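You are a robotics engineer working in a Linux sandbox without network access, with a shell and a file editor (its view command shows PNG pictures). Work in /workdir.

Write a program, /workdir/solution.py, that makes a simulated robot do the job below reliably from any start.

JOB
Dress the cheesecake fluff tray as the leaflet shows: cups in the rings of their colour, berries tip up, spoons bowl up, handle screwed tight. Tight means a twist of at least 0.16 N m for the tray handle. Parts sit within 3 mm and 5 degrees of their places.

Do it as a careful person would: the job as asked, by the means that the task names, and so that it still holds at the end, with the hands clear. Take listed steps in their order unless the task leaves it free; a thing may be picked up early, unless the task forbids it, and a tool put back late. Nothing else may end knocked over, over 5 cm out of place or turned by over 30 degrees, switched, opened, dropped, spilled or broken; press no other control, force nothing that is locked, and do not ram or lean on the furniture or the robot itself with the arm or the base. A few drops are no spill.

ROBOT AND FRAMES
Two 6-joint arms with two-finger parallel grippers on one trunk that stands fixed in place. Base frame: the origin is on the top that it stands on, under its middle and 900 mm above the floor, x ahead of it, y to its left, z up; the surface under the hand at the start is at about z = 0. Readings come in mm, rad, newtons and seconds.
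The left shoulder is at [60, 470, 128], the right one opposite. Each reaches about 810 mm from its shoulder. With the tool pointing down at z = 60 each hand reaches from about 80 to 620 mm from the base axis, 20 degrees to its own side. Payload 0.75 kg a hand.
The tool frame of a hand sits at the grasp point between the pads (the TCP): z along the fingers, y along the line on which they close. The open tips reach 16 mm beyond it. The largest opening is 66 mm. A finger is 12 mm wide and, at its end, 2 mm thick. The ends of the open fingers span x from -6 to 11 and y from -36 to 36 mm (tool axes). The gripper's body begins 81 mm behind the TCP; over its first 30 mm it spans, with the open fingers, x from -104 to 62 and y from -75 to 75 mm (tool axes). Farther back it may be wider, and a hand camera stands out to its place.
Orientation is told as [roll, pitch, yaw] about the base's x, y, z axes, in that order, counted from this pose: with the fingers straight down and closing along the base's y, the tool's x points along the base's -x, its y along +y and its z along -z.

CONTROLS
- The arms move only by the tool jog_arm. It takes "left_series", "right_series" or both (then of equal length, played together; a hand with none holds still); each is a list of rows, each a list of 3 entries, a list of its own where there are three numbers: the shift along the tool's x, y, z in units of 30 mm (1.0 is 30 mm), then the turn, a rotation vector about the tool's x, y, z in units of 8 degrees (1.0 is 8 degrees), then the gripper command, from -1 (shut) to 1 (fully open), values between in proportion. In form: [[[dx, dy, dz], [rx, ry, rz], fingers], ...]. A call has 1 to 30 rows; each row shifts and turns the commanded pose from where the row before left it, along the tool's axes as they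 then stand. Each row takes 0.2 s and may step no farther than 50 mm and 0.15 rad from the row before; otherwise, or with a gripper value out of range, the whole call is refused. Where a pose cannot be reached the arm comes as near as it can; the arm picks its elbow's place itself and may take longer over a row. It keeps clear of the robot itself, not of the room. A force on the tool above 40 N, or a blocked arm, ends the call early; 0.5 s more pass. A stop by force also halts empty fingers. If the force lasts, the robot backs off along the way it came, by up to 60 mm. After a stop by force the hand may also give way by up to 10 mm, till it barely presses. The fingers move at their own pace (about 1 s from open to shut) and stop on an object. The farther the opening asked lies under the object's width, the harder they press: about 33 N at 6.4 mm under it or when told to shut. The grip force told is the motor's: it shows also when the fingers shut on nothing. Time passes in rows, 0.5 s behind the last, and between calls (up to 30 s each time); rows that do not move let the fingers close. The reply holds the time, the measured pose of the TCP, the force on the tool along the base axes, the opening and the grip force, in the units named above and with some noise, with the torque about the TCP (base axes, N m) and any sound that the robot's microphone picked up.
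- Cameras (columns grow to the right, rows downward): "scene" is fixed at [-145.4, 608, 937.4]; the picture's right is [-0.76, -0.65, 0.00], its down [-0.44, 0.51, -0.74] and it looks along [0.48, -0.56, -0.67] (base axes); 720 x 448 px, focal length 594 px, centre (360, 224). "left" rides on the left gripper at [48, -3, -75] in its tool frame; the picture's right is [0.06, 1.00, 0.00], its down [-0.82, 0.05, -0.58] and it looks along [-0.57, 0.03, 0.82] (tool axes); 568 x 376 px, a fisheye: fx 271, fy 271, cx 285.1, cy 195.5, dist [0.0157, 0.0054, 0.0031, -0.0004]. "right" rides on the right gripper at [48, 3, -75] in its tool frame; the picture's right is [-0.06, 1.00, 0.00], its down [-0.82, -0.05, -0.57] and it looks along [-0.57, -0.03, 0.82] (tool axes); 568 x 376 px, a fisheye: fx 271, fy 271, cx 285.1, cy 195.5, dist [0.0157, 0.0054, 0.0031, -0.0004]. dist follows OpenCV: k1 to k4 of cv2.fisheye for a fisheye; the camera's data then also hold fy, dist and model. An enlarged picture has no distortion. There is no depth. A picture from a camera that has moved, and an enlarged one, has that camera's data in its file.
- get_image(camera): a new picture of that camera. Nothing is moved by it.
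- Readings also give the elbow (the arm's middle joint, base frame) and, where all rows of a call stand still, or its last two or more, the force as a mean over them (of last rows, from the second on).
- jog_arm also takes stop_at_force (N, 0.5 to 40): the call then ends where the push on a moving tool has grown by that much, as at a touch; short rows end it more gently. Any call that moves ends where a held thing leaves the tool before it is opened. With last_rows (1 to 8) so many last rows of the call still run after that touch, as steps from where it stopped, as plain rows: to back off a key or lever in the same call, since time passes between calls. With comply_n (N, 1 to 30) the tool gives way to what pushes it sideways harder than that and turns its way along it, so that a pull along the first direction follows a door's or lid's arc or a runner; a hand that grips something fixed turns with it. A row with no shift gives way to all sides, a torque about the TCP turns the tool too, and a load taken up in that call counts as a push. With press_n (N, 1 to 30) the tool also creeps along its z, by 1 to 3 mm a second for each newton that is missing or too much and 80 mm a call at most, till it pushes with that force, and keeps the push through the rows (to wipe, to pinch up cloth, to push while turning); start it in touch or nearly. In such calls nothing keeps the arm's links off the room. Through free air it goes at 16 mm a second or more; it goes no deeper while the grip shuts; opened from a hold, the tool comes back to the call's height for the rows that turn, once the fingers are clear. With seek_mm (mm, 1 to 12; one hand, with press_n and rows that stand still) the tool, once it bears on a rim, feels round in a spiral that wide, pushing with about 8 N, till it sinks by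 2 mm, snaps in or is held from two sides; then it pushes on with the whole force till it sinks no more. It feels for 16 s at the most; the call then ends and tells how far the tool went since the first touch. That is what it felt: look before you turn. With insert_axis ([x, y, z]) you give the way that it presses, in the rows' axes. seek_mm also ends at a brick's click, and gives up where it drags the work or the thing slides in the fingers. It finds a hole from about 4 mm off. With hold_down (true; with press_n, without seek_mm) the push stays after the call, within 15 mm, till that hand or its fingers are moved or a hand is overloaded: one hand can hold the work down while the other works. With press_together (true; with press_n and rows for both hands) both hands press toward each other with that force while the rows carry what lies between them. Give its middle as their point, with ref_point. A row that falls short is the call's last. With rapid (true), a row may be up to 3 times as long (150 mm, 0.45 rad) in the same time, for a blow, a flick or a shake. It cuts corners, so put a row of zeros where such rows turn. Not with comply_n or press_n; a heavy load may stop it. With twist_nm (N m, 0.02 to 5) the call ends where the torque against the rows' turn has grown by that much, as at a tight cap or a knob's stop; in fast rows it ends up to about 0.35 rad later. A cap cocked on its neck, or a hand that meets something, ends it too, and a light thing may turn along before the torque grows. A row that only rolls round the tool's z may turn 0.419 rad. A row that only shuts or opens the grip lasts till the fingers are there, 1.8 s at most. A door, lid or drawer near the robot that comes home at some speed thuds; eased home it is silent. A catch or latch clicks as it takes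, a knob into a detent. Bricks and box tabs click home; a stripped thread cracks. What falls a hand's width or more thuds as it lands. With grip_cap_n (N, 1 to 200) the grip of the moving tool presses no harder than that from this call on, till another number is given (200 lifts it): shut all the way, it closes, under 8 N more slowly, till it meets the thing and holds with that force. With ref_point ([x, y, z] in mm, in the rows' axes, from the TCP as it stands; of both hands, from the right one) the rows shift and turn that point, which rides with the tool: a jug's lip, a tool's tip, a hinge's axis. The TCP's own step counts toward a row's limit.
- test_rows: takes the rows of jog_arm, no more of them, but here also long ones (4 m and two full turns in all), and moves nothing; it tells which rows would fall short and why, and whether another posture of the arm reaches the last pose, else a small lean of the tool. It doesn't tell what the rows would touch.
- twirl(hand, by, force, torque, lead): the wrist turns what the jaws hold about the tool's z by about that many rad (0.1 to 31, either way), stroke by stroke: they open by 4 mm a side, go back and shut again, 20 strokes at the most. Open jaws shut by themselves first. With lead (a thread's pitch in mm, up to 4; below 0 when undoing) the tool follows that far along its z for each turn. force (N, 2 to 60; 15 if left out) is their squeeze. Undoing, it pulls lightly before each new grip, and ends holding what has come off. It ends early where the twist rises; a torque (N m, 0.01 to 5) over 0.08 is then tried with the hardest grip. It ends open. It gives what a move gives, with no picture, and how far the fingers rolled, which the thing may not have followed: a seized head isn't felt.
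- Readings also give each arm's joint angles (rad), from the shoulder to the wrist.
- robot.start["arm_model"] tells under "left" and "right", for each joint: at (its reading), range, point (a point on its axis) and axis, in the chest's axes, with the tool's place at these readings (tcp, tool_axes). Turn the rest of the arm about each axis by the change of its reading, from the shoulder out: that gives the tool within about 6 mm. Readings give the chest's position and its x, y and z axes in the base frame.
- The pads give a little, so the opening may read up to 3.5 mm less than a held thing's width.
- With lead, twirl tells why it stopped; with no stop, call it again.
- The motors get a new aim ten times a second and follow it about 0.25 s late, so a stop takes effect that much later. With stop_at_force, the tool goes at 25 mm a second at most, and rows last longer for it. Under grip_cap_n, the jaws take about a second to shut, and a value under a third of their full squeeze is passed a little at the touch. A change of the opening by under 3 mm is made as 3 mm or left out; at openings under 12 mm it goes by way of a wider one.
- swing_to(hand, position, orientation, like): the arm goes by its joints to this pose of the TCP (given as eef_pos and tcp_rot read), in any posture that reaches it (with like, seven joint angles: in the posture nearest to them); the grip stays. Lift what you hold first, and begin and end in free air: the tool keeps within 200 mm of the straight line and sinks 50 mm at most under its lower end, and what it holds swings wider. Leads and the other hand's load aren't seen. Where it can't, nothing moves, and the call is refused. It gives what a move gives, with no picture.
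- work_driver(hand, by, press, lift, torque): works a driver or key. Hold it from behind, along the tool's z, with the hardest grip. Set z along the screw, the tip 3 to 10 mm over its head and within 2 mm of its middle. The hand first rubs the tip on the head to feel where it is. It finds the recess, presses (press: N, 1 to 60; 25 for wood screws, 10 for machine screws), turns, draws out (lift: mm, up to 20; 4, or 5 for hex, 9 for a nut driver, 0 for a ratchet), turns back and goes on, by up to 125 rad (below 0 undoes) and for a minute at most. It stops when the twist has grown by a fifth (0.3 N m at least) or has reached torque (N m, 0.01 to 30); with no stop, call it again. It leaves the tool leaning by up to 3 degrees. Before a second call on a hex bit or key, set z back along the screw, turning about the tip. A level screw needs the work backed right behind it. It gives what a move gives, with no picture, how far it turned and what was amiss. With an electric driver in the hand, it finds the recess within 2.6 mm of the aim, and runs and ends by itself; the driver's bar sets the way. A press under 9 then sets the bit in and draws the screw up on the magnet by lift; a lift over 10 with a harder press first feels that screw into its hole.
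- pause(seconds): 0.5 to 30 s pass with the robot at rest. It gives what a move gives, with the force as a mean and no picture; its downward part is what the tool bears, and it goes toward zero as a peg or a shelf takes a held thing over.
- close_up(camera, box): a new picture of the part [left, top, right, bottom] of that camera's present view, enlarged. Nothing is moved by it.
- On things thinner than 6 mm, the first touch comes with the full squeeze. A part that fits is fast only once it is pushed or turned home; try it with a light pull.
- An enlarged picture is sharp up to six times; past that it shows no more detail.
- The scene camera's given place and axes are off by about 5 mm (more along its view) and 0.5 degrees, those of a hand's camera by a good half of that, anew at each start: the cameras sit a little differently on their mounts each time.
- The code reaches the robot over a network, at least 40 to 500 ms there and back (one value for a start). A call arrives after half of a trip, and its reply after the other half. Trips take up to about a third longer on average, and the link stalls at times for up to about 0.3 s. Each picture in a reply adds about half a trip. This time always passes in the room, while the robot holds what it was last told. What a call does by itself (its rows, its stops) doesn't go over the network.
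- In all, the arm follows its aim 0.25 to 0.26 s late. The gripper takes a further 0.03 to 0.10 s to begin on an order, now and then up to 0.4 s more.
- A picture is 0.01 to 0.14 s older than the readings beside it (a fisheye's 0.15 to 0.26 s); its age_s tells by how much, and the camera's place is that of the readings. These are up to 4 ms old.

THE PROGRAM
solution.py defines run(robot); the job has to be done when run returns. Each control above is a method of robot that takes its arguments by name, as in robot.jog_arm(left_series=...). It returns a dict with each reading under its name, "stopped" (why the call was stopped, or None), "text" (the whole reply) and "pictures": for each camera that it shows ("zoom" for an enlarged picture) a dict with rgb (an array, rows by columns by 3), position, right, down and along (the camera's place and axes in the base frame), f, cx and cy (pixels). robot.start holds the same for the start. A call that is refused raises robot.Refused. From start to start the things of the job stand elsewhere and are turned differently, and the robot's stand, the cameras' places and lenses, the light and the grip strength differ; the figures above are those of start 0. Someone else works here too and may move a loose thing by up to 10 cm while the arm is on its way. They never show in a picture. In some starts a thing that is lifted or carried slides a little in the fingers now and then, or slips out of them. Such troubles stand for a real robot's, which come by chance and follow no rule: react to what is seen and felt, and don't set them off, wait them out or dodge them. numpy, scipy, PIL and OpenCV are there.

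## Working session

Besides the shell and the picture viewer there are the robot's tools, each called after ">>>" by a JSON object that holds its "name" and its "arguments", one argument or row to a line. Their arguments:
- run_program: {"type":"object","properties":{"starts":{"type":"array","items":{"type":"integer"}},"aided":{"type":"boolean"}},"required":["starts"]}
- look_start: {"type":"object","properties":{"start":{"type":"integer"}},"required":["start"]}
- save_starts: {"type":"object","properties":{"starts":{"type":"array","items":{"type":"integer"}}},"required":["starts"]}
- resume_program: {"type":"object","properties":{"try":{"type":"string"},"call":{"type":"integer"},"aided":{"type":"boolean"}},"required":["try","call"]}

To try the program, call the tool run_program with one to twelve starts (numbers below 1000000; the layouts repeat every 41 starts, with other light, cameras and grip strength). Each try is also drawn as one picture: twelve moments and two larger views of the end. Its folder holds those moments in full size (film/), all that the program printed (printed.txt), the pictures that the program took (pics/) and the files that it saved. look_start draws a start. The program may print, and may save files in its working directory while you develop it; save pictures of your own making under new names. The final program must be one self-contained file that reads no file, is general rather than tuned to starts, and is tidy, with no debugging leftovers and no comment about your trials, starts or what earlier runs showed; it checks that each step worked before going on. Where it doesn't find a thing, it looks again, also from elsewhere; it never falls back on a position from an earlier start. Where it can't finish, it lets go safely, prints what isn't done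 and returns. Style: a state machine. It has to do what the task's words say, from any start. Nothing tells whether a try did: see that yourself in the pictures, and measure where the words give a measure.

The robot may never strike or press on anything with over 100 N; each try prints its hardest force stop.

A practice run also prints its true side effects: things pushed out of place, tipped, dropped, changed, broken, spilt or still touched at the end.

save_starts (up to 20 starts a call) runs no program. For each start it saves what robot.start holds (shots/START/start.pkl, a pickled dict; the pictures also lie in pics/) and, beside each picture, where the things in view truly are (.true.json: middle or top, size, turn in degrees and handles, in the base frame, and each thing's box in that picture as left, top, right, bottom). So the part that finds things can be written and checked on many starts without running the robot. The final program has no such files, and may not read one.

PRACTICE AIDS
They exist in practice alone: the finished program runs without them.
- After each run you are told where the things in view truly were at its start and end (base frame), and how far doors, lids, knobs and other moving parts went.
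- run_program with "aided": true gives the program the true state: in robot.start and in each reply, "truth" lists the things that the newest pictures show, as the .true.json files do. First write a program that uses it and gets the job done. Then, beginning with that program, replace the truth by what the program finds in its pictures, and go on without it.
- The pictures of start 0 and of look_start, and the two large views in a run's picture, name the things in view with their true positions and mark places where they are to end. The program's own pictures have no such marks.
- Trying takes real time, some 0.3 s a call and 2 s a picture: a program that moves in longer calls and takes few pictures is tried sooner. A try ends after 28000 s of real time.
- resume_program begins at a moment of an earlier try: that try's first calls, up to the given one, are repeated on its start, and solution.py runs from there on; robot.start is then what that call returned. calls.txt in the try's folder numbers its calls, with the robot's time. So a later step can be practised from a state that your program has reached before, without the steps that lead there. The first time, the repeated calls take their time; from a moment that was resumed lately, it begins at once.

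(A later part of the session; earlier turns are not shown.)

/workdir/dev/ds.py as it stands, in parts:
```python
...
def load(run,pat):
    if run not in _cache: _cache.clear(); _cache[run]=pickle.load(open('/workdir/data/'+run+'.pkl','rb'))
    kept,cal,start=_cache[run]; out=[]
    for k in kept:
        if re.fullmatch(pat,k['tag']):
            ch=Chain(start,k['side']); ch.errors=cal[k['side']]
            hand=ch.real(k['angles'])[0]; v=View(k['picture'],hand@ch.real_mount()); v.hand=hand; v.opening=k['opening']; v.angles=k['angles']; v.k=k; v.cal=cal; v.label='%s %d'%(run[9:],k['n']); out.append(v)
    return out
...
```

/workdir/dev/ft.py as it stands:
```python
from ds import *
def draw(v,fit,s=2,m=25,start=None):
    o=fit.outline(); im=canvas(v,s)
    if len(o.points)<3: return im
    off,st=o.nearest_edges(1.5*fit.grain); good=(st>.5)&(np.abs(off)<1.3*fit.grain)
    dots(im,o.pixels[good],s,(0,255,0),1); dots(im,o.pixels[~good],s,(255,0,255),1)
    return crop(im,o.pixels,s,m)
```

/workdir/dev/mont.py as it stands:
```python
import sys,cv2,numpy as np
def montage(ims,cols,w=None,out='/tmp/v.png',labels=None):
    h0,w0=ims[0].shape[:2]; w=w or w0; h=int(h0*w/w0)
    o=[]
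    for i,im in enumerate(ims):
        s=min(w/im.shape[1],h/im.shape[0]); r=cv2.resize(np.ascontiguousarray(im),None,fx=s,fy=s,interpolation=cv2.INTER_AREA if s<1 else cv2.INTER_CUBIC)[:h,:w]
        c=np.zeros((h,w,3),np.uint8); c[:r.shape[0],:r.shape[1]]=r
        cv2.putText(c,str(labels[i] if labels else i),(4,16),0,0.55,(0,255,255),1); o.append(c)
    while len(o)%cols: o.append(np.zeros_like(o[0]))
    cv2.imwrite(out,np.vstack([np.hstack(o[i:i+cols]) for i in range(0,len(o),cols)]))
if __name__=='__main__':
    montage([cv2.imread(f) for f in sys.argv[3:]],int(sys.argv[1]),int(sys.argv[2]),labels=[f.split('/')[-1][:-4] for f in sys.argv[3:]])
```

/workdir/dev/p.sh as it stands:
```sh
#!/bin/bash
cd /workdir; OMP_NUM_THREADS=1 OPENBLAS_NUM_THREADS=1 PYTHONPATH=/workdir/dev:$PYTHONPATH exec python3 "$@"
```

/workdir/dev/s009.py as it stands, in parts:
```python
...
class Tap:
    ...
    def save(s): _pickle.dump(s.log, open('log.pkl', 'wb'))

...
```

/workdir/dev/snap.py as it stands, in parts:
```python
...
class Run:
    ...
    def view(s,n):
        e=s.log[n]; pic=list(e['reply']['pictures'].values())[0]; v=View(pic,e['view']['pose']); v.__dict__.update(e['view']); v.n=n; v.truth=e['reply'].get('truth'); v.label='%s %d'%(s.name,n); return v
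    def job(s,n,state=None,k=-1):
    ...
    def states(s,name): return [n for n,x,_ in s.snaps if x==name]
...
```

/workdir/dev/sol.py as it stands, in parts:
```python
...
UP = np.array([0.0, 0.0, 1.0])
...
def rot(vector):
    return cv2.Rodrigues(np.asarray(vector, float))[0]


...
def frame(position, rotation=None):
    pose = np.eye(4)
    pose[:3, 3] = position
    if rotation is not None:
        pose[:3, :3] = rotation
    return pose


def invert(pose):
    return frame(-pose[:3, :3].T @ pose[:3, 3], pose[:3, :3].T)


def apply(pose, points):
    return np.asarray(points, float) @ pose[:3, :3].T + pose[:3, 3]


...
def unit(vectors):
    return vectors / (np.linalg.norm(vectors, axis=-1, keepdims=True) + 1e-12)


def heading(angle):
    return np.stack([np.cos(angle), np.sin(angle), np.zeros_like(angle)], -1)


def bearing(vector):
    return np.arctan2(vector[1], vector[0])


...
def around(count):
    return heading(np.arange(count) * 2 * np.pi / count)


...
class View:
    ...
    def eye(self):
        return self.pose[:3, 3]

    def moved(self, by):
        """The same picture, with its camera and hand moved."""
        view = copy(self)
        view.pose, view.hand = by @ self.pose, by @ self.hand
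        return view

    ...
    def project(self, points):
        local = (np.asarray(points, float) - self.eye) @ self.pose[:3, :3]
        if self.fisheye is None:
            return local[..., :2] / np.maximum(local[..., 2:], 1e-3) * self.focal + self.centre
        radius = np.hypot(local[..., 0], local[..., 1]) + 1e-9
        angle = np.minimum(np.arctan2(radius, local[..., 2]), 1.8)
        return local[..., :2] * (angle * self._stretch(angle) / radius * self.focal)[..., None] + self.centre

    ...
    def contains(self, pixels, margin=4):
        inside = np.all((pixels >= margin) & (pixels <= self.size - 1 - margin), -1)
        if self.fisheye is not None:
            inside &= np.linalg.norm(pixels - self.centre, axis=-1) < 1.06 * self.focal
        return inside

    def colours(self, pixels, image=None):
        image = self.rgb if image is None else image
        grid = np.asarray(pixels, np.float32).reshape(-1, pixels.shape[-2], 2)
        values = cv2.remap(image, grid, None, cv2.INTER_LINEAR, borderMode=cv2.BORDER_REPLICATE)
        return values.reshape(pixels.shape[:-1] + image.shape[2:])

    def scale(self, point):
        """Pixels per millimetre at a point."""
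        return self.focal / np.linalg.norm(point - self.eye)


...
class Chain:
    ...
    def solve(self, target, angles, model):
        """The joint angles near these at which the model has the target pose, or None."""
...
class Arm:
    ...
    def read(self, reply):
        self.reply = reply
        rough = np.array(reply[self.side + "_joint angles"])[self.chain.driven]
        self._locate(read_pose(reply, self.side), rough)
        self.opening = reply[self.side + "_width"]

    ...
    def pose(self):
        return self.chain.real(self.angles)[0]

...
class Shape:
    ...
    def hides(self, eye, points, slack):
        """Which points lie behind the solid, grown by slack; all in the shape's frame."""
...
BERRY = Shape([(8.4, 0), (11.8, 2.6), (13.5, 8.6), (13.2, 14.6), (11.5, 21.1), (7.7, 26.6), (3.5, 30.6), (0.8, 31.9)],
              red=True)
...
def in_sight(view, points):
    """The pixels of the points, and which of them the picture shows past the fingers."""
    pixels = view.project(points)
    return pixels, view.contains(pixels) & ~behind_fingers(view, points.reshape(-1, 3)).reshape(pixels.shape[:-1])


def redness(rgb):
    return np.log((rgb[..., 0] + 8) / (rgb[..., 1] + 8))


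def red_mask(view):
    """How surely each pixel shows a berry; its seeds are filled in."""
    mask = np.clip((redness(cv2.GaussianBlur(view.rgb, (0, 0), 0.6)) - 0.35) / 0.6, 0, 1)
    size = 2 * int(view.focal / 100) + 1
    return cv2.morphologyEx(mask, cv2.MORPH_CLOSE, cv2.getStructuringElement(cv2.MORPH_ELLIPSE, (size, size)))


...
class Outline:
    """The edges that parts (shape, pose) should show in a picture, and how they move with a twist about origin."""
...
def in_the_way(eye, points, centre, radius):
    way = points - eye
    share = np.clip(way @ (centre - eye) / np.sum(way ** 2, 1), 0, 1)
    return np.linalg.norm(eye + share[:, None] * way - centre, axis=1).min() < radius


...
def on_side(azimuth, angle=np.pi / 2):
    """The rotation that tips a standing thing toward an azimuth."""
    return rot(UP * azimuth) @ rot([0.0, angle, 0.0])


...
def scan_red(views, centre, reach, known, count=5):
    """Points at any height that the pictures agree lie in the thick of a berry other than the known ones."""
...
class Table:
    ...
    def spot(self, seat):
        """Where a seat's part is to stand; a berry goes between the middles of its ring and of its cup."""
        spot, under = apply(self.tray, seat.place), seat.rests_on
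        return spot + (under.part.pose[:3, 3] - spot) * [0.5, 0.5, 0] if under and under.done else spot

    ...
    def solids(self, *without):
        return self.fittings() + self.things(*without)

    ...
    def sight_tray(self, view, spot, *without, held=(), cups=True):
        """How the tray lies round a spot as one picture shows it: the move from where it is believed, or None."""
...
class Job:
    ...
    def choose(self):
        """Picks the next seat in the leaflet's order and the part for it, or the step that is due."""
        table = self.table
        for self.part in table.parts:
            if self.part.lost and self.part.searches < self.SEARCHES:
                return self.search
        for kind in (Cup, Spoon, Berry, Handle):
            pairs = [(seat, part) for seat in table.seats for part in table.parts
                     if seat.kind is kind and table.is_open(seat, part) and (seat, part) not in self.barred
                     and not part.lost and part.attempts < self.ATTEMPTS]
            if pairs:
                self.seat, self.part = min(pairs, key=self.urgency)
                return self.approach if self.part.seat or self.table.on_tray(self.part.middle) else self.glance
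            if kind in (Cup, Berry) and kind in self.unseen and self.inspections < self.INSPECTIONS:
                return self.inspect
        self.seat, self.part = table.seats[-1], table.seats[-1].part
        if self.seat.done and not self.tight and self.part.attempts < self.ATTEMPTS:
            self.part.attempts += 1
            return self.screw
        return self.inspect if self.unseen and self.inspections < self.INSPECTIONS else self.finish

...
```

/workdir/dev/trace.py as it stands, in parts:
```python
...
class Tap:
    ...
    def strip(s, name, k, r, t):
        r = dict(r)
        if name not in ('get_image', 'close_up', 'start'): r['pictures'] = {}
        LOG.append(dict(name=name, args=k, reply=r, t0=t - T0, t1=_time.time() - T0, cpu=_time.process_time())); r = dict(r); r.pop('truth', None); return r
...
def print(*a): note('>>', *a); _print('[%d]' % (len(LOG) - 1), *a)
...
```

```bash
cd /workdir && cat > dev/bori.py <<'E'
from snap import *
def pics(r,a,b,name=None): return [r.view(n) for n in range(a,b+1) if r.log[n]['name'] in ((name,) if name else ('get_image','close_up'))]
def merit(views,pose,others,slack=0.7,play=1.5,cap=1.0):
    tot,shown=0,0.3
    g=np.stack(np.meshgrid(*[np.linspace(-play,play,7)]*2),-1).reshape(-1,1,2)
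    for v in views:
        o=Outline(v,[(BERRY,pose)],pose[:3,3],others)
        if o.shown>0.2:
            tot+=o.shown*o.merit(o.pixels+g*v.scale(pose[:3,3]),slack).max(); shown+=o.shown
    return tot/shown
def land(views,point,others,**k):
    out=[]
    for ang in range(0,181,22):
        best=max(((merit(views,frame(point-13*t[:,2],t),others,**k),az) for az in np.linspace(0,2*np.pi,1+int(14*np.sin(np.radians(ang))),endpoint=False) for t in [on_side(az,np.radians(ang))]))
        out.append('%d:%.2f@%d'%(ang,best[0],np.degrees(best[1])))
    return ' '.join(out)
if __name__=='__main__':
    r=Run('024_start7')
    for n0,a,b,c in ((435,442,447,(285,-222,77)),(1117,1132,1145,(405,15,146))):
        j=r.job(n0,'search'); V=pics(r,a,b); others=j.table.solids()
        pt=scan_red(V,np.array(c,float),20,[p.middle for p in j.table.parts if p.name=='berry' and not p.lost])[0]; print(pt,[round(np.degrees(np.arccos(-unit(pt-v.eye)[2]))) for v in V])
        for k in (dict(),dict(slack=1.2,play=2.5)): print(land(V,pt,others,**k))
    r=Run('024_start2'); j=r.job(501,'search'); V=pics(r,515,527); others=j.table.solids()
    pt=scan_red(V,np.array((318,-35,146.)),20,[p.middle for p in j.table.parts if p.name=='berry' and not p.lost])[0]; print(pt,[round(np.degrees(np.arccos(-unit(pt-v.eye)[2]))) for v in V])
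    for k in (dict(),dict(slack=1.2,play=2.5)): print(land(V,pt,others,**k))
    montage([v.rgb.astype(np.uint8) for v in V+pics(Run('024_start7'),1132,1145)],6,w=240,labels=['']*12)
E
bash dev/p.sh dev/bori.py
```

```text
[ 285. -226.   72.] [29, 4, 29]
0:0.30@0 22:0.37@239 44:0.43@0 66:0.42@0 88:0.41@0 110:0.39@282 132:0.43@196 154:0.46@205 176:0.40@0
0:0.63@0 22:0.72@299 44:0.70@180 66:0.67@166 88:0.65@0 110:0.67@154 132:0.73@163 154:0.80@154 176:0.82@0
[409.  15. 144.] [37, 27, 36, 44, 34, 43]
0:0.44@0 22:0.46@180 44:0.47@216 66:0.46@221 88:0.46@257 110:0.51@257 132:0.49@261 154:0.42@0 176:0.39@0
0:0.54@0 22:0.57@239 44:0.61@216 66:0.59@221 88:0.60@154 110:0.60@257 132:0.60@261 154:0.56@257 176:0.54@0
[318. -35. 152.] [31, 20, 32, 38, 28, 38]
0:0.48@0 22:0.56@239 44:0.56@144 66:0.66@138 88:0.68@154 110:0.60@308 132:0.60@130 154:0.59@102 176:0.48@0
0:0.75@0 22:0.77@299 44:0.76@324 66:0.85@138 88:0.89@154 110:0.80@154 132:0.78@130 154:0.78@102 176:0.74@0
```

View /tmp/v.png

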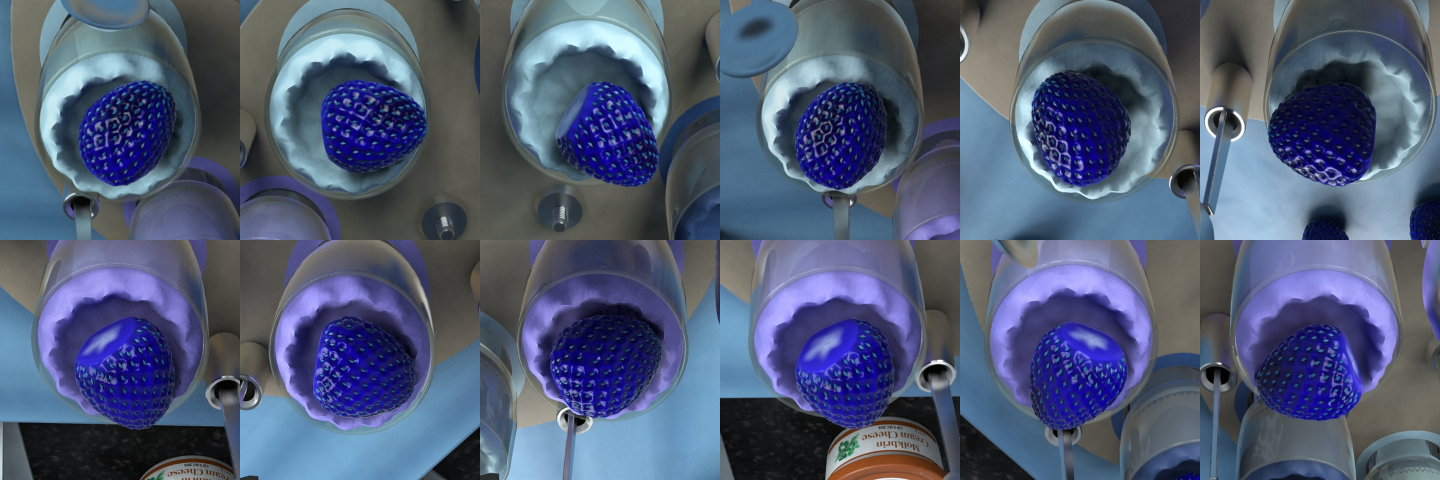

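```bash
cd /workdir && cat > dev/bori2.py <<'E'
from snap import *
def pics(r,a,b,name=None): return [r.view(n) for n in range(a,b+1) if r.log[n]['name'] in ((name,) if name else ('get_image','close_up'))]
def planes(view,point,others):
    """tangent planes of red patch"""
    sight=unit(point-view.eye); u=unit(np.cross(sight,view.pose[:3,0])); K=36
    spokes=around(K)[:,:2]@np.array([u,np.cross(sight,u)])
    radii=np.arange(4,22,0.25)
    pts=point+radii[None,:,None]*spokes[:,None]
    px,shown=in_sight(view,pts)
    if not hasattr(view,'red'): view.red=red_mask(view)
    red=view.colours(px,view.red)
    inside=np.cumprod(red>0.5,1)
    k=inside.sum(1)
    ok=(k>0)&(k<len(radii)-1)
    kk=np.clip(k,0,len(radii)-1)
    rim=pts[np.arange(K),kk]-0.125*spokes
    ok&=shown[np.arange(K),np.minimum(kk+3,len(radii)-1)]
    for shape,pose in others:
        if in_the_way(view.eye,rim+3*sight*0,pose[:3,3]+pose[:3,2]*shape.height/2,np.hypot(shape.radius,shape.height/2)+2):
            far=rim+(60*unit(rim-view.eye) if shape.red else -8*sight)
            ok&=~shape.hides(*(apply(invert(pose),p) for p in (view.eye,far)),1.0)
    n=unit(np.cross(np.roll(rim,1,0)-view.eye,np.roll(rim,-1,0)-view.eye)); n*=np.sign(np.sum(n*spokes,1))[:,None]
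    ok&=np.roll(ok,1)&np.roll(ok,-1)
    return n[ok],np.sum(n*rim,1)[ok],rim[ok]
AX=np.array([on_side(az,ang)[:,2] for ang in np.radians(np.arange(0,181,10)) for az in np.linspace(0,2*np.pi,1+int(35*np.sin(ang)),endpoint=False)])
def axis(views,point,others,cam=0.7,iters=2):
    for it in range(iters):
        P=[planes(v,point,others) for v in views]; N=np.vstack([p[0] for p in P]); D=np.concatenate([p[1] for p in P])
        if len(N)<10: return point,np.zeros(len(AX))+9,0
        A=np.zeros((len(N),4+3*len(P))); A[:,:3]=N; A[:,3]=1; i=0
        for k,p in enumerate(P): A[i:i+len(p[0]),4+3*k:7+3*k]=p[0]; i+=len(p[0])
        cs=AX@N.T; sn=np.sqrt(np.maximum(1-cs**2,0))
        h=(sn[...,None]*BERRY.radii+cs[...,None]*(BERRY.heights-13)).max(-1)
        b=D-N@point-h; prior=np.diag(np.r_[np.full(3,1e-3),3/0.5**2,np.full(3*len(P),3/cam**2)])
        w=np.ones_like(b)
        for _ in range(4):
            x=np.linalg.solve(np.einsum('an,ni,nj->aij',w,A,A,optimize=True)+prior,((w*b)@A)[...,None])[...,0]
            res=b-x@A.T; w=1/(1+(res/1.0)**2)
        cost=(np.log1p(res**2).sum(1)+np.einsum('ai,ij,aj->a',x,prior,x))/len(N)
        k=cost.argmin(); point=point+x[k,:3]
    return point,cost,len(N)
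def show(tag,views,point,others):
    pt,c,n=axis(views,np.array(point,float),others); L=np.degrees(np.arccos(AX[:,2])).round(); k=c.argmin()
    print(tag,pt,n,'best %d@%d %.2f |'%(L[k],np.degrees(bearing(AX[k])),c[k]),' '.join('%d:%.2f'%(a,c[L==a].min()) for a in (0,20,40,60,90,110,140,180)))
    return L[k],c[k],c[0]
if __name__=='__main__':
    r=Run('024_start7')
    for n0,a,b,c in ((435,442,447,(285,-222,77)),(1117,1132,1145,(405,15,146))):
        j=r.job(n0,'search'); show(n0,pics(r,a,b),c,j.table.solids())
    S=r.states('search')
    for n0,c in zip([n for n in S if 570<n<700],[(310,-228),(262,-178),(318,-253),(315,-228),(314,-254)]):
        j=r.job(n0,'search'); end=[x[0] for x in r.snaps if x[0]>n0][0]; show(n0,pics(r,n0,end,'close_up'),(*c,77),j.table.solids())
    for n0 in r.states('inspect'):
        if not 700<n0<1100: continue
        j=r.job(n0,'inspect'); end=[x[0] for x in r.snaps if x[0]>n0][0]; V=pics(r,n0+1,end,'get_image')
        V=[v.moved(invert(j.table.sight_tray(v,j.table.tray[:3,3],cups=False))) for v in V]
        for s in j.table.seats[12:18]:
            if s.part: show('%d %s'%(n0,j.table.spot(s)[:2].round()),V,s.part.pose[:3,3]+UP*13,j.table.solids(s.part))
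    r=Run('024_start2'); j=r.job(501,'search'); show(501,pics(r,515,527),(318,-35,146),j.table.solids())
E
bash dev/p.sh dev/bori2.py
```

```text
435 [ 285.9 -223.3   77.6] 108 best 0@0 0.34 | 0:0.34 20:0.37 40:0.56 60:0.64 90:0.69 110:0.60 140:0.42 180:0.36
1117 [404.4  14.8 145.7] 203 best 100@20 0.59 | 0:1.03 20:0.95 40:0.89 60:0.84 90:0.60 110:0.65 140:0.86 180:0.99
580 [ 311.2 -227.9   77.7] 108 best 20@29 0.40 | 0:0.45 20:0.40 40:0.62 60:0.72 90:0.74 110:0.70 140:0.49 180:0.47
609 [ 262.2 -176.5   76.8] 108 best 20@119 0.43 | 0:0.52 20:0.43 40:0.51 60:0.56 90:0.70 110:0.65 140:0.45 180:0.56
638 [ 317.7 -252.9   76.6] 108 best 20@59 0.43 | 0:0.55 20:0.43 40:0.61 60:0.60 90:0.72 110:0.70 140:0.48 180:0.59
667 [ 312.2 -227.3   74.2] 108 best 130@13 0.27 | 0:0.37 20:0.30 40:0.35 60:0.49 90:0.50 110:0.37 140:0.30 180:0.40
696 [ 314.7 -253.1   77.8] 108 best 10@154 0.31 | 0:0.33 20:0.33 40:0.47 60:0.58 90:0.70 110:0.58 140:0.40 180:0.33
729 [399.  82.] [401.1  82.5 145. ] 145 best 0@0 0.56 | 0:0.56 20:0.59 40:0.65 60:0.65 90:0.72 110:0.65 140:0.65 180:0.63
729 [330. 122.] [328.3 121.2 145.5] 171 best 20@59 0.57 | 0:0.62 20:0.57 40:0.65 60:0.66 90:0.84 110:0.82 140:0.78 180:0.79
729 [262.  82.] [259.3  80.  144.1] 128 best 120@-174 0.53 | 0:0.88 20:0.78 40:0.83 60:0.87 90:0.79 110:0.55 140:0.67 180:0.86
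729 [262.   2.] [260.6   0.9 143.1] 139 best 150@0 0.76 | 0:0.83 20:0.81 40:0.87 60:0.86 90:0.88 110:0.86 140:0.77 180:0.83
729 [330. -38.] [331.6 -38.  145.9] 159 best 10@51 0.63 | 0:0.66 20:0.68 40:0.88 60:0.89 90:0.86 110:0.86 140:0.79 180:0.73
729 [400.   2.] [396.8   2.  145.3] 167 best 10@0 0.71 | 0:0.76 20:0.71 40:0.82 60:0.89 90:0.80 110:0.82 140:0.85 180:0.86
792 [400.  82.] [401.4  82.5 144.5] 138 best 0@0 0.56 | 0:0.56 20:0.61 40:0.61 60:0.60 90:0.71 110:0.59 140:0.58 180:0.62
792 [330. 121.] [330.2 122.3 145.7] 168 best 10@51 0.59 | 0:0.61 20:0.59 40:0.67 60:0.67 90:0.83 110:0.84 140:0.84 180:0.80
792 [261.  81.] [259.4  80.  144.5] 127 best 120@-174 0.55 | 0:0.88 20:0.78 40:0.84 60:0.91 90:0.83 110:0.60 140:0.64 180:0.83
792 [262.   1.] [261.8   0.9 144.2] 139 best 140@-31 0.84 | 0:1.01 20:0.94 40:1.03 60:1.07 90:1.02 110:0.98 140:0.84 180:1.03
792 [330. -38.] [331.6 -38.2 146. ] 169 best 10@51 0.70 | 0:0.76 20:0.74 40:0.94 60:0.96 90:0.95 110:0.94 140:0.87 180:0.85
792 [399.   2.] [396.7   1.9 145.2] 171 best 20@0 0.76 | 0:0.82 20:0.76 40:0.85 60:0.94 90:0.85 110:0.79 140:0.86 180:0.90
884 [400.  82.] [401.   82.2 145.2] 103 best 10@102 0.57 | 0:0.64 20:0.59 40:0.64 60:0.64 90:0.74 110:0.67 140:0.62 180:0.69
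884 [330. 121.] [330.8 122.5 145.5] 118 best 20@59 0.65 | 0:0.74 20:0.65 40:0.76 60:0.82 90:0.89 110:0.89 140:0.81 180:0.84
884 [261.  81.] [259.7  80.3 144.4] 139 best 120@-174 0.57 | 0:0.88 20:0.77 40:0.81 60:0.82 90:0.76 110:0.60 140:0.68 180:0.90
884 [262.   1.] [261.5   1.2 144.5] 151 best 150@-40 0.66 | 0:0.75 20:0.74 40:0.82 60:0.83 90:0.79 110:0.78 140:0.67 180:0.80
884 [330. -38.] [331.3 -37.9 146.7] 139 best 10@0 0.90 | 0:0.98 20:0.94 40:1.14 60:1.33 90:1.26 110:1.09 140:1.07 180:1.03
884 [399.   2.] [396.8   2.3 145.4] 121 best 10@0 0.81 | 0:0.84 20:0.87 40:0.96 60:1.01 90:0.99 110:0.94 140:0.94 180:0.99
954 [403.  92.] [404.4  92.  145.9] 109 best 120@-11 0.59 | 0:0.72 20:0.70 40:0.67 60:0.65 90:0.75 110:0.61 140:0.69 180:0.74
954 [335. 132.] [334.2 133.  146.1] 114 best 20@59 0.67 | 0:0.74 20:0.67 40:0.81 60:0.84 90:0.86 110:0.81 140:0.70 180:0.86
954 [265.  92.] [263.1  91.  144.4] 139 best 120@174 0.62 | 0:0.93 20:0.81 40:0.80 60:0.87 90:0.86 110:0.66 140:0.70 180:0.90
954 [265.  13.] [264.6  11.9 144.2] 127 best 150@-20 0.56 | 0:0.67 20:0.59 40:0.75 60:0.85 90:0.86 110:0.80 140:0.56 180:0.71
954 [333. -27.] [334.2 -27.5 146.3] 143 best 10@0 0.88 | 0:0.93 20:0.90 40:1.10 60:1.29 90:1.19 110:1.06 140:1.03 180:0.96
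954 [403.  12.] [410.1  17.3 147.3] 135 best 60@23 0.36 | 0:0.74 20:0.66 40:0.49 60:0.36 90:0.70 110:0.59 140:0.77 180:0.93
990 [403.  92.] [404.7  92.1 145.5] 109 best 120@0 0.59 | 0:0.63 20:0.63 40:0.65 60:0.62 90:0.78 110:0.62 140:0.64 180:0.68
990 [335. 133.] [333.9 132.6 146.4] 115 best 10@102 0.69 | 0:0.74 20:0.70 40:0.83 60:0.86 90:0.91 110:0.84 140:0.71 180:0.82
990 [265.  93.] [263.4  91.1 144.9] 140 best 120@-174 0.60 | 0:0.92 20:0.85 40:0.85 60:0.90 90:0.82 110:0.64 140:0.68 180:0.87
990 [265.  13.] [264.2  11.4 146.5] 134 best 10@154 0.42 | 0:0.45 20:0.45 40:0.58 60:0.67 90:0.68 110:0.60 140:0.44 180:0.54
990 [333. -27.] [334.2 -27.7 146.3] 142 best 10@0 0.81 | 0:0.86 20:0.83 40:1.03 60:1.22 90:1.13 110:0.97 140:0.95 180:0.88
990 [403.  12.] [405.7  18.8 144.9] 119 best 90@169 0.58 | 0:1.16 20:1.00 40:0.91 60:0.84 90:0.58 110:0.67 140:0.81 180:1.19
1033 [403.  92.] [404.5  92.2 145.5] 109 best 120@0 0.56 | 0:0.59 20:0.59 40:0.60 60:0.58 90:0.72 110:0.58 140:0.62 180:0.64
1033 [335. 133.] [335.2 132.  141.8] 108 best 150@0 0.75 | 0:0.85 20:0.81 40:0.86 60:0.88 90:0.98 110:0.96 140:0.76 180:0.87
1033 [265.  92.] [263.3  91.1 144.8] 135 best 120@-174 0.56 | 0:0.87 20:0.77 40:0.76 60:0.82 90:0.79 110:0.59 140:0.68 180:0.83
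1033 [265.  13.] [264.5  11.7 143.9] 128 best 150@-40 0.54 | 0:0.69 20:0.63 40:0.71 60:0.80 90:0.82 110:0.71 140:0.55 180:0.71
1033 [333. -27.] [334.1 -27.5 146.1] 139 best 10@51 0.94 | 0:0.98 20:0.96 40:1.11 60:1.23 90:1.20 110:1.09 140:1.08 180:1.01
1033 [403.  12.] [407.5  16.6 143.9] 112 best 90@160 0.63 | 0:1.13 20:1.02 40:0.97 60:0.84 90:0.63 110:0.75 140:0.86 180:1.09
1075 [403.  92.] [404.4  92.1 145. ] 107 best 20@119 0.63 | 0:0.68 20:0.63 40:0.67 60:0.69 90:0.87 110:0.70 140:0.65 180:0.74
1075 [335. 133.] [335.2 132.1 142.8] 109 best 140@15 0.62 | 0:0.74 20:0.68 40:0.74 60:0.77 90:0.86 110:0.80 140:0.62 180:0.77
1075 [265.  92.] [263.3  91.1 145. ] 138 best 120@-174 0.62 | 0:0.95 20:0.87 40:0.82 60:0.91 90:0.82 110:0.65 140:0.72 180:0.92
1075 [265.  13.] [264.4  12.  144.9] 130 best 140@-31 0.57 | 0:0.67 20:0.65 40:0.76 60:0.79 90:0.79 110:0.75 140:0.57 180:0.72
1075 [333. -27.] [334.3 -27.4 145.8] 141 best 10@51 0.91 | 0:0.96 20:0.92 40:1.08 60:1.27 90:1.21 110:1.07 140:1.03 180:0.96
1075 [403.  12.] [406.1  16.3 143.7] 106 best 90@160 0.63 | 0:1.12 20:1.06 40:1.00 60:0.86 90:0.63 110:0.75 140:0.88 180:1.09
501 [319.7 -35.6 147.4] 216 best 80@154 0.33 | 0:0.77 20:0.66 40:0.72 60:0.47 90:0.36 110:0.57 140:0.72 180:0.74
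```

```bash
cd /workdir && cat > dev/bshape.py <<'E'
from bori2 import *
import glob,os
rows=[]
for d in sorted(glob.glob('/workdir/runs/024_*')+glob.glob('/workdir/runs/023_*')):
    r=Run(os.path.basename(d)); cnt=0
    S=[(n,x) for n,x,_ in r.snaps]
    for (n0,x),(n1,_) in zip(S,S[1:]):
        if x not in('approach','check','inspect','glance'): continue
        j=None
        for n in range(n0+1,n1+1):
            e=r.log[n]
            if e['name'] not in('get_image','close_up') or 'view' not in e: continue
            T=[t for t in e['reply'].get('truth') or [] if 'garnish' in t['name'] and t['tilt']==0]
            if not T: continue
            j=j or r.job(n0,x); v=r.view(n)
            for t in T:
                c=np.array(t['centre'],float); B=[p for p in j.table.parts if p.name=='berry']; p=min(B,key=lambda p:np.linalg.norm(p.middle-c))
                if np.linalg.norm(p.middle-c)>12 or v.scale(c)<1.8 or not v.contains(v.project(p.middle),14*v.scale(c)): continue
                others=j.table.solids(p); pt=p.pose[:3,3]+UP*13
                for it in range(2):
                    N,D,rim=planes(v,pt,others)
                    if len(N)<26: break
                    h=(np.sqrt(1-N[:,2:]**2)*BERRY.radii+N[:,2:]*(BERRY.heights-13)).max(1)
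                    pt=pt+np.linalg.lstsq(N,D-N@pt-h,rcond=0.1)[0]
                else:
                    rows.append(dict(run=d[-11:],n=n,N=N,D=D-N@pt,yaw=t['yaw'],scale=v.scale(c),z=c[2],size=t['size'],zoom=e['name']=='close_up',idx=B.index(p),rim=rim-pt,eye=v.eye-pt)); cnt+=1
    print(d[-11:],cnt,flush=True)
pickle.dump(rows,open('/workdir/data/bshape.pkl','wb'))
E
bash dev/p.sh dev/bshape.py 2>&1 | tr '\n' ' '
```

```text
023_start10 73 /023_start2 0 /023_start5 33 /023_start6 8 /023_start7 29 /023_start8 21 024_start10 31 024_start12 35 /024_start2 29 /024_start3 29 /024_start4 22 /024_start5 24 /024_start6 41 /024_start7 96 
```

```bash
cd /workdir && cat > dev/bshape2.py <<'E'
from snap import *
rows=pickle.load(open('/workdir/data/bshape.pkl','rb'))
def basis(n,deg): return np.stack([n[:,0]**a*n[:,1]**b*n[:,2]**(d-a-b) for d in (deg-1,deg) for a in range(d+1) for b in range(d+1-a)],1)
def loft(N): return (np.sqrt(1-N[:,2:]**2)*BERRY.radii+N[:,2:]*(BERRY.heights-13)).max(1)
print(len(rows),sum(r['zoom'] for r in rows),{tuple(r['size']) for r in rows},{r['idx'] for r in rows})
def fit(rows,deg,lam=0.3):
    A=[];B=[]
    for r in rows:
        nb=r['N']@rot(UP*np.radians(r['yaw'])); X=basis(nb,deg) if deg else np.ones((len(nb),1)); y=r['D']-loft(nb)
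        U=np.linalg.svd(nb,full_matrices=False)[0][:,:2]; P=np.eye(len(nb))-U@U.T
        A.append(P@X);B.append(P@y)
    L=[len(b) for b in B]; A=np.vstack(A);B=np.concatenate(B); w=np.ones(len(B))
    for _ in range(8):
        c=np.linalg.solve((A.T*w)@A+lam*np.eye(A.shape[1]),(A.T*w)@B); res=B-A@c; w=1/(1+(res/0.6)**2)
    return c,np.split(res,np.cumsum(L)[:-1])
for name,sel in (('zoom',[r for r in rows if r['zoom']]),('wide',[r for r in rows if not r['zoom']])):
    for deg in (0,2,3,4,6,8):
        c,res=fit(sel,deg); a=np.concatenate(res); print(name,len(sel),deg,len(c),'mad %.2f mean %.2f'%(1.48*np.median(np.abs(a)),np.mean(np.log1p(a**2))))
sel=[r for r in rows if r['zoom']]; c,res=fit(sel,6)
for run in sorted({r['run'] for r in sel}): print(run,' '.join('%d:%.2f'%(r['idx'],1.48*np.median(np.abs(x))) for r,x in zip(sel,res) if r['run']==run))
E
bash dev/p.sh dev/bshape2.py 2>&1 | cut -c1-250
```

```text
471 437 {(30.0, 28.0, 33.0)} {0, 1, 2, 3, 4, 5}
zoom 437 0 1 mad 0.81 mean 0.50
zoom 437 2 9 mad 0.61 mean 0.36
zoom 437 3 16 mad 0.56 mean 0.35
zoom 437 4 25 mad 0.54 mean 0.34
zoom 437 6 49 mad 0.43 mean 0.29
zoom 437 8 81 mad 0.44 mean 0.29
wide 34 0 1 mad 1.25 mean 0.79
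wide 34 2 9 mad 0.75 mean 0.54
wide 34 3 16 mad 0.64 mean 0.50
wide 34 4 25 mad 0.60 mean 0.49
wide 34 6 49 mad 0.57 mean 0.48
wide 34 8 81 mad 0.59 mean 0.49
/023_start5 0:0.31 5:0.44 5:0.57 1:0.32 5:0.34 0:0.35 1:0.28 1:0.33 5:0.27 1:0.37 5:0.15 5:0.63 5:0.63 0:0.56 1:0.40 0:0.58 1:0.46 5:0.23 5:0.26 1:0.77 1:0.75 0:0.64 0:0.36 5:0.28 5:0.19 1:1.63 1:1.45 0:0.74 0:0.60 1:0.48 1:0.49 0:0.61 0:0.51
/023_start6 0:0.31 5:0.60 3:0.21 5:0.53 0:0.29 3:0.34 5:0.26 3:0.28
/023_start7 1:0.31 5:0.39 3:0.19 5:0.47 1:0.27 1:0.34 3:0.31 5:0.24 3:0.25 3:0.28 5:0.33 3:0.26 3:0.24 1:0.66 1:0.70 5:0.37 5:0.38 1:0.85 1:0.54 5:0.44 1:0.41 5:0.47 3:0.31 3:0.32 1:0.71 1:0.95
/023_start8 0:0.56 5:0.44 4:0.21 0:0.33 4:0.41 5:0.28 4:0.34 0:0.61 0:0.29 0:0.67 5:0.57 5:0.67 4:0.68 0:0.62 4:0.47 5:0.76 5:0.72 4:0.52 4:0.61 5:0.78 5:0.66
/024_start2 1:0.35 5:0.48 4:0.20 1:0.67 1:0.85 1:0.23 1:0.25 5:0.28 5:0.38 4:0.27 4:0.34 1:0.78 5:1.02 5:0.98 1:0.71 5:0.26 4:0.38 1:0.78 5:1.05 5:0.67 1:0.62 1:0.55 5:0.75 5:0.73 1:0.87
/024_start3 0:0.76 5:0.65 5:0.59 3:0.45 0:0.27 0:0.32 5:0.29 5:0.26 3:0.29 3:0.25 0:0.29 5:0.34 0:0.46 3:1.67 5:0.34 3:1.43 5:0.28 0:0.37 5:0.53 0:0.36 3:1.49 5:0.43 3:1.42 0:0.32 5:0.46 0:0.46 5:0.44
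/024_start4 1:0.37 5:0.45 5:0.27 3:0.31 3:0.45 1:0.22 1:0.33 5:0.30 5:0.23 3:0.20 3:0.42 5:1.15 5:1.14 3:0.44 5:0.96 5:0.84 3:0.71 3:0.39
/024_start5 0:0.51 5:0.49 5:0.50 1:0.35 0:0.31 0:0.89 5:0.33 5:0.33 1:0.25 1:0.25 0:2.10 5:0.36 0:2.06 1:1.60 5:0.41 1:1.43 0:0.57 0:2.00 5:0.46 0:1.91 5:0.68
/024_start6 0:0.34 5:0.44 4:0.25 0:0.25 0:0.38 5:0.23 5:0.32 4:0.23 4:0.33 5:0.45 5:0.51 0:0.50 5:0.58 0:0.55 4:0.86 5:0.49 4:0.62 0:0.57 0:0.63 4:0.52 4:0.48 5:0.43 5:0.57 4:0.24 5:0.42 5:0.36 0:0.56 0:0.96 4:0.53 4:0.74 0:0.63 0:0.66 4:0.58 4:0.48 
/024_start7 1:0.36 5:0.40 3:0.20 5:0.47 5:0.43 1:0.32 1:0.25 5:0.28 5:0.31 3:0.26 3:0.36 3:0.22 3:0.21 1:0.23 5:0.70 3:0.42 5:0.67 3:0.43 1:0.27 3:0.33 1:0.27 5:0.58 3:0.47 5:0.65 3:0.42 1:0.52 1:0.40 1:0.29 5:0.45 5:0.38 1:0.36 3:0.51 3:0.54 1:0.32 
023_start10 1:0.52 3:0.59 3:0.54 2:0.32 3:0.44 1:0.34 2:0.31 3:0.25 2:0.34 2:0.56 1:0.64 1:0.64 1:0.94 1:0.82 2:0.40 2:0.39 3:0.71 3:0.74 3:0.18 3:0.26 2:0.53 2:0.58 1:0.37 3:0.22 2:0.33 2:0.35 3:0.58 3:0.59 1:1.05 1:0.94 1:1.07 2:0.40 2:0.32 3:0.70 
024_start10 1:0.29 4:0.59 2:0.19 1:0.21 1:0.26 4:0.26 4:0.39 2:0.27 2:0.25 1:0.87 4:0.29 1:0.82 2:2.37 4:0.39 2:2.34 4:0.29 4:0.33 4:0.36 1:0.78 4:0.28 1:1.02 2:2.13 4:0.45 2:1.93 4:0.39 4:0.38 1:0.79 4:0.42 1:0.98 4:0.41
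024_start12 0:0.54 5:0.49 5:0.53 3:0.21 3:0.17 0:0.29 0:0.63 5:0.24 5:0.23 3:0.23 3:0.36 5:0.48 5:0.52 0:0.47 5:0.84 0:0.50 3:1.09 5:0.36 3:1.01 5:0.39 5:0.33 0:0.45 5:0.82 0:0.41 3:0.61 5:0.38 3:0.76 5:0.43 5:0.33 0:0.35 5:0.71 0:0.49 5:0.43
```

```bash
cd /workdir && cat > /tmp/a.py <<'E'
from snap import *
rows=pickle.load(open('/workdir/data/bshape.pkl','rb'))
exec(open('/workdir/dev/bshape2.py').read().split("for name,sel")[0].split("rows=pickle")[0]); 
src=open('/workdir/dev/bshape2.py').read(); exec(src[src.index('def basis'):src.index('for name,sel')].replace('print(len','#'))
sel=[r for r in rows if r['zoom']]; c,res=fit(sel,6)
bad=sorted(zip([1.48*np.median(np.abs(x)) for x in res],range(len(sel))),reverse=True); seen=set(); ims=[]
for m,i in bad:
    r=sel[i]; key=(r['run'],r['idx'])
    if key in seen: continue
    seen.add(key); R=Run(r['run'].strip('/')); v=R.view(r['n']); 
    red=redness(cv2.GaussianBlur(v.rgb,(0,0),0.6)); pt=v.eye-r['eye']; px=v.project(pt).astype(int); h=int(24*v.scale(pt)); sl=np.s_[max(0,px[1]-h):px[1]+h,max(0,px[0]-h):px[0]+h]
    ims+= [v.rgb[sl][...,::-1].astype(np.uint8).copy(), cv2.applyColorMap(np.clip(red[sl]/2*255,0,255).astype(np.uint8),cv2.COLORMAP_JET)]
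    if len(ims)>=18: break
montage(ims,6,w=230,labels=['']*len(ims))
E
bash dev/p.sh /tmp/a.py
```

```text
(no output)
```

View /tmp/v.png

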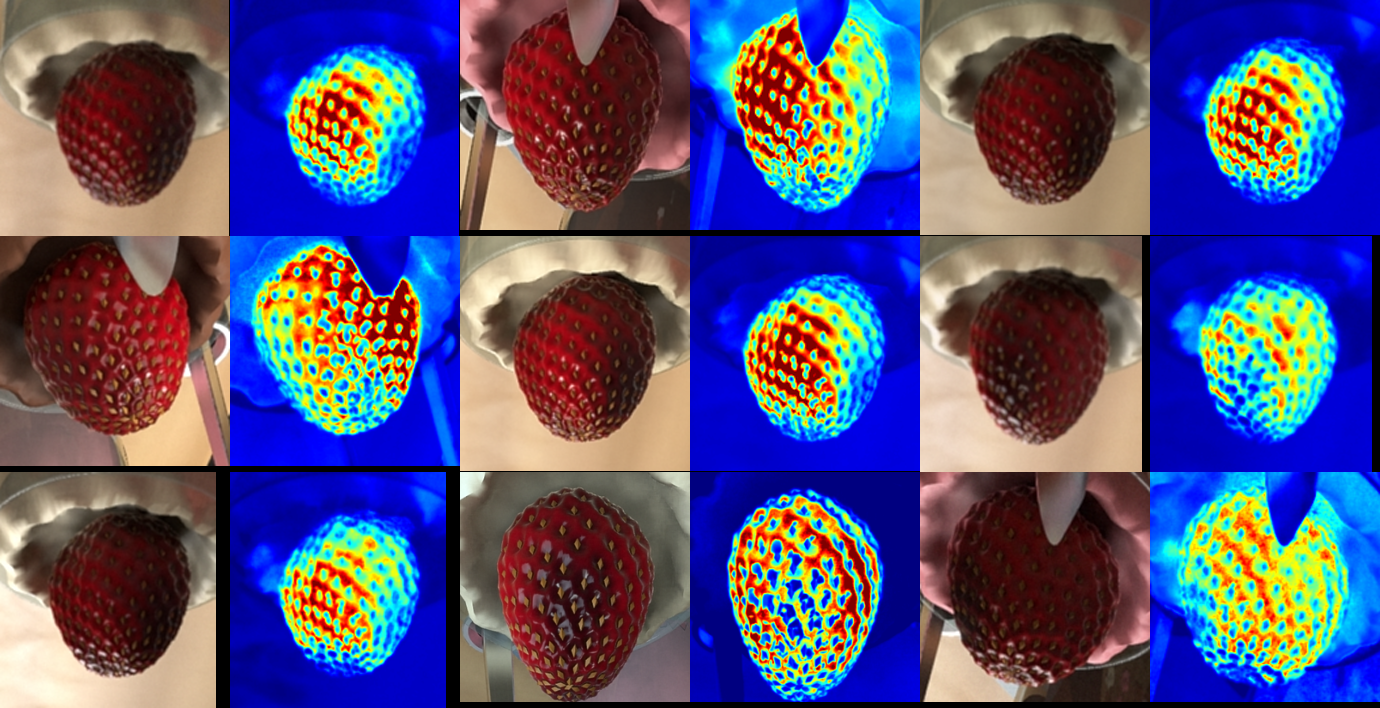

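```bash
cd /workdir && cat > dev/bshape3.py <<'E'
from snap import *
rows=pickle.load(open('/workdir/data/bshape.pkl','rb'))
LV=np.array([(8.4, 0), (11.8, 2.6), (13.5, 8.6), (13.2, 14.6), (11.5, 21.1), (7.7, 26.6), (3.5, 30.6), (0.8, 31.9)])
K=3; th=np.arange(36)*np.pi/18; F=np.stack([np.ones(36)]+[f(k*th) for k in range(1,K+1) for f in (np.cos,np.sin)],1); nf=F.shape[1]
C=np.zeros((len(LV),nf)); C[:,0]=LV[:,0]; C0=C.copy()
def pts(C): return ((C@F.T)[...,None]*heading(th)+LV[:,1,None,None]*UP).reshape(-1,3)
sel=[r for r in rows if r['zoom']]
for r in sel:
    r['nb']=r['N']@rot(UP*np.radians(r['yaw'])); U=np.linalg.svd(r['nb'],full_matrices=False)[0][:,:2]; r['P']=np.eye(len(U))-U@U.T; r['w']=1.0
D2=np.diff(np.eye(len(LV)),2,axis=0); reg=np.kron(D2.T@D2,np.eye(nf))*15+np.kron(np.diag(40/LV[:,0]),np.eye(nf))
for it in range(12):
    P=pts(C); H=reg.copy(); g=-reg@(C-C0).ravel(); allres=[]
    for r in sel:
        s=r['nb']@(P-13*UP).T; k=s.argmax(1); y=r['D']-s.max(1); J=np.zeros((len(y),len(LV),nf)); J[np.arange(len(y)),k//36]=F[k%36]*np.sum(r['nb']*heading(th)[k%36],1)[:,None]
        J=r['P']@J.reshape(len(y),-1); y=r['P']@y; m=1.48*np.median(np.abs(y)); w=1/(1+(y/0.6)**2)/(1+(m/0.45)**4 if it>2 else 1); r['m']=m
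        H+=(J.T*w)@J; g+=(J.T*w)@y; allres.append(y)
    C=C+0.7*np.linalg.solve(H,g).reshape(C.shape)
print('mad %.2f'%(1.48*np.median(np.abs(np.concatenate(allres)))),'board',np.median([r['m'] for r in sel if r['z']<100]).round(2)); print(C.round(1))
np.save('/workdir/data/berryC.npy',C)
E
bash dev/p.sh dev/bshape3.py
```

```text
mad 0.45 board 0.36
[[ 7.9  0.2  0.4  0.7 -0.1  0.1 -0.1]
 [11.7  0.3  0.5  0.9 -0.3  0.1 -0.3]
 [14.1  0.3  0.4  0.8 -0.3  0.2 -0.4]
 [13.4  0.1  0.1  0.7 -0.3  0.1 -0.3]
 [11.3 -0.2 -0.2  0.4 -0.3  0.1 -0.3]
 [ 8.  -0.5 -0.4  0.3 -0.2 -0.  -0.3]
 [ 3.6 -0.3 -0.1  0.2 -0.3 -0.  -0.1]
 [ 0.8 -0.   0.   0.  -0.1  0.   0. ]]
```

```bash
cd /workdir && cat > dev/bori3.py <<'E'
from bori2 import *
C=np.load('/workdir/data/berryC.npy'); LZ=np.array([0,2.6,8.6,14.6,21.1,26.6,30.6,31.9])
th=np.arange(24)*np.pi/12; F=np.stack([np.ones(24)]+[f(k*th) for k in range(1,4) for f in (np.cos,np.sin)],1)
PT=((C@F.T)[...,None]*heading(th)+(LZ[:,None,None]-13)*UP).reshape(-1,3).astype(np.float32)
RS=np.array([on_side(az,ang)@rot(UP*sp) for ang in np.radians(np.arange(0,181,12)) for az in np.linspace(0,2*np.pi,1+int(27*np.sin(ang)),endpoint=False) for sp in np.arange(12)*np.pi/6])
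LE=np.degrees(np.arccos(RS[:,2,2])).round()
def turn(views,point,others,cam=0.7,iters=2,S=0.6,grow=0.25):
    for it in range(iters):
        P=[planes(v,point,others) for v in views]; N=np.vstack([p[0] for p in P]); D=np.concatenate([p[1] for p in P])
        if len(N)<10: return point,np.zeros(len(RS))+9,0
        A=np.zeros((len(N),4+3*len(P))); A[:,:3]=N; A[:,3]=1; i=0
        for k,p in enumerate(P): A[i:i+len(p[0]),4+3*k:7+3*k]=p[0]; i+=len(p[0])
        R=RS if it else RS[::13]
        h=np.array([((N@r).astype(np.float32)@PT.T).max(1) for r in R])
        b=D-N@point-h; prior=np.diag(np.r_[np.full(3,1e-3),3/grow**2,np.full(3*len(P),2/cam**2)])
        G=np.linalg.solve(A.T@A+prior,A.T); x=b@G.T
        for _ in range(6):
            res=b-x@A.T; x=(b-res*(1-1/(1+(res/(1.5*S))**2)))@G.T
        res=b-x@A.T
        cost=(np.log1p((res/S)**2).sum(1)+np.einsum('ai,ij,aj->a',x,prior,x))/len(N)
        k=cost.argmin(); point=point+x[k,:3]
    return point,cost,len(N)
def show(tag,views,point,others,brief=False):
    pt,c,n=turn(views,np.array(point,float),others); k=c.argmin()
    if brief: return '%d:%.2f/%.2f'%(LE[k],c[k],c[LE==0].min())
    print(tag,pt,n,'best %d@%d %.2f |'%(LE[k],np.degrees(bearing(RS[k][:,2])),c[k]),' '.join('%d:%.2f'%(a,c[LE==a].min()) for a in (0,24,48,72,96,120,144,180)))
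if __name__=='__main__':
    r=Run('024_start7')
    for n0,a,b,c in ((435,442,447,(285,-222,77)),(1117,1132,1145,(405,15,146))):
        j=r.job(n0,'search'); show(n0,pics(r,a,b),c,j.table.solids())
    S=r.states('search')
    for n0,c in zip([n for n in S if 570<n<700],[(310,-228),(262,-178),(318,-253),(315,-228),(314,-254)]):
        j=r.job(n0,'search'); end=[x[0] for x in r.snaps if x[0]>n0][0]; show(n0,pics(r,n0,end,'close_up'),(*c,77),j.table.solids())
    r2=Run('024_start2'); j=r2.job(501,'search'); show(501,pics(r2,515,527),(318,-35,146),j.table.solids()); del r2
    for name in ('024_start7','024_start3','024_start4','024_start5','024_start6','024_start10','024_start12'):
      r=Run(name)
      for n0 in r.states('inspect'):
        if name[-1]=='7' and not 700<n0<1050 or name[-1]!='7' and n0!=r.states('inspect')[-1]: continue
        j=r.job(n0,'inspect'); end=[x[0] for x in r.snaps if x[0]>n0][0]; V=pics(r,n0+1,end,'get_image')
        V=[v.moved(invert(j.table.sight_tray(v,j.table.tray[:3,3],cups=False))) for v in V]
        print(name,n0,[show('',V,s.part.pose[:3,3]+UP*13,j.table.solids(s.part),True) for s in j.table.seats[12:18] if s.part],flush=True)
E
time bash dev/p.sh dev/bori3.py
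```

```text
435 [ 286.3 -223.1   77.2] 108 best 0@0 0.28 | 0:0.28 24:0.53 48:0.89 72:1.01 96:1.00 120:0.86 144:0.62 180:0.67
1117 [404.   14.2 146.2] 203 best 84@26 0.83 | 0:1.42 24:1.25 48:1.17 72:1.05 96:0.85 120:1.22 144:1.24 180:1.39
580 [ 311.4 -227.7   77.9] 108 best 0@0 0.58 | 0:0.58 24:0.65 48:1.02 72:1.14 96:1.16 120:0.98 144:0.75 180:0.83
609 [ 262.2 -176.1   77.1] 108 best 0@0 0.40 | 0:0.40 24:0.65 48:0.90 72:1.08 96:1.09 120:0.94 144:0.66 180:0.82
638 [ 317.7 -252.7   77.2] 108 best 0@0 0.53 | 0:0.53 24:0.62 48:0.93 72:1.19 96:1.19 120:0.99 144:0.70 180:0.88
667 [ 311.4 -228.    76.9] 108 best 0@0 0.25 | 0:0.25 24:0.42 48:0.80 72:0.95 96:0.81 120:0.60 144:0.48 180:0.63
696 [ 315.3 -253.    77.7] 108 best 0@0 0.23 | 0:0.23 24:0.48 48:0.81 72:1.01 96:0.96 120:0.80 144:0.57 180:0.62
501 [319.5 -35.5 146.7] 216 best 72@152 0.40 | 0:1.10 24:0.94 48:0.81 72:0.40 96:0.61 120:1.07 144:0.91 180:1.05
024_start7 729 ['12:0.81/0.88', '12:0.76/0.77', '120:0.80/1.06', '132:1.08/1.25', '12:0.98/1.00', '12:1.03/1.10']
024_start7 792 ['12:0.88/0.89', '12:0.81/0.83', '120:0.83/1.05', '144:1.25/1.41', '12:0.96/1.01', '24:1.08/1.16']
024_start7 884 ['48:0.79/0.92', '12:0.93/1.03', '120:0.87/1.05', '156:1.17/1.21', '144:1.29/1.38', '12:1.16/1.23']
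024_start7 954 ['48:0.80/0.91', '12:0.82/0.87', '120:0.94/1.15', '12:0.92/0.95', '0:1.19/1.19', '60:0.49/1.04']
024_start7 990 ['48:0.81/0.94', '12:0.97/1.03', '120:0.89/1.17', '144:0.72/0.72', '0:1.09/1.09', '84:0.72/1.46']
024_start7 1033 ['48:0.76/0.96', '12:1.00/1.10', '120:0.87/1.14', '144:0.87/1.02', '0:1.30/1.30', '84:0.86/1.46']
024_start3 764 ['120:0.69/0.88', '12:1.46/1.49', '156:1.21/1.25', '12:1.39/1.49', '144:0.88/0.89', '12:1.35/1.38']
024_start4 777 ['72:1.34/1.86', '144:1.35/1.51', '48:1.54/1.85', '156:1.28/1.36', '0:0.71/0.71', '84:1.24/1.38']
024_start5 690 ['84:0.60/0.71', '0:1.02/1.02', '168:0.93/1.00', '132:0.96/1.05', '0:0.46/0.46', '12:1.11/1.14']
024_start6 920 ['120:0.92/1.17', '24:1.38/1.51', '168:1.24/1.31', '156:1.43/1.57', '0:0.83/0.83', '12:0.68/0.70']
024_start10 769 ['24:0.73/0.87', '156:1.60/1.70', '156:1.25/1.35', '12:1.16/1.20', '0:0.93/0.93', '12:1.35/1.45']
024_start12 764 ['84:1.21/1.53', '12:0.97/1.03', '24:1.36/1.54', '120:1.81/2.07', '0:0.77/0.77', '108:1.06/1.16']
real	0m58.541s
user	0m55.980s
sys	0m3.446s
```

```bash
cd /workdir && cat > /tmp/a.py <<'E'
from bori3 import *
ims=[]
for name in ('024_start4','024_start12'):
    r=Run(name); n0=r.states('inspect')[-1]
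    j=r.job(n0,'inspect'); end=[x[0] for x in r.snaps if x[0]>n0][0]; V=pics(r,n0+1,end,'get_image')
    V=[v.moved(invert(j.table.sight_tray(v,j.table.tray[:3,3],cups=False))) for v in V]
    for s in j.table.seats[12:14]:
        pt=s.part.pose[:3,3]+UP*13
        for v in V:
            px=v.project(pt); h=24*v.scale(pt); M=np.array([[120/h,0,120-px[0]*120/h],[0,120/h,120-px[1]*120/h]])
            im=cv2.warpAffine(v.rgb[...,::-1],M,(240,240),flags=cv2.INTER_CUBIC).clip(0,255).astype(np.uint8).copy()
            N,D,rim=planes(v,pt,j.table.solids(s.part))
            for p in v.project(rim): cv2.circle(im,tuple((M@np.r_[p,1]).astype(int).tolist()),2,(0,255,0),-1)
            ims.append(im)
montage(ims,6,w=240,labels=['']*len(ims))
E
bash dev/p.sh /tmp/a.py
```

```text
(no output)
```

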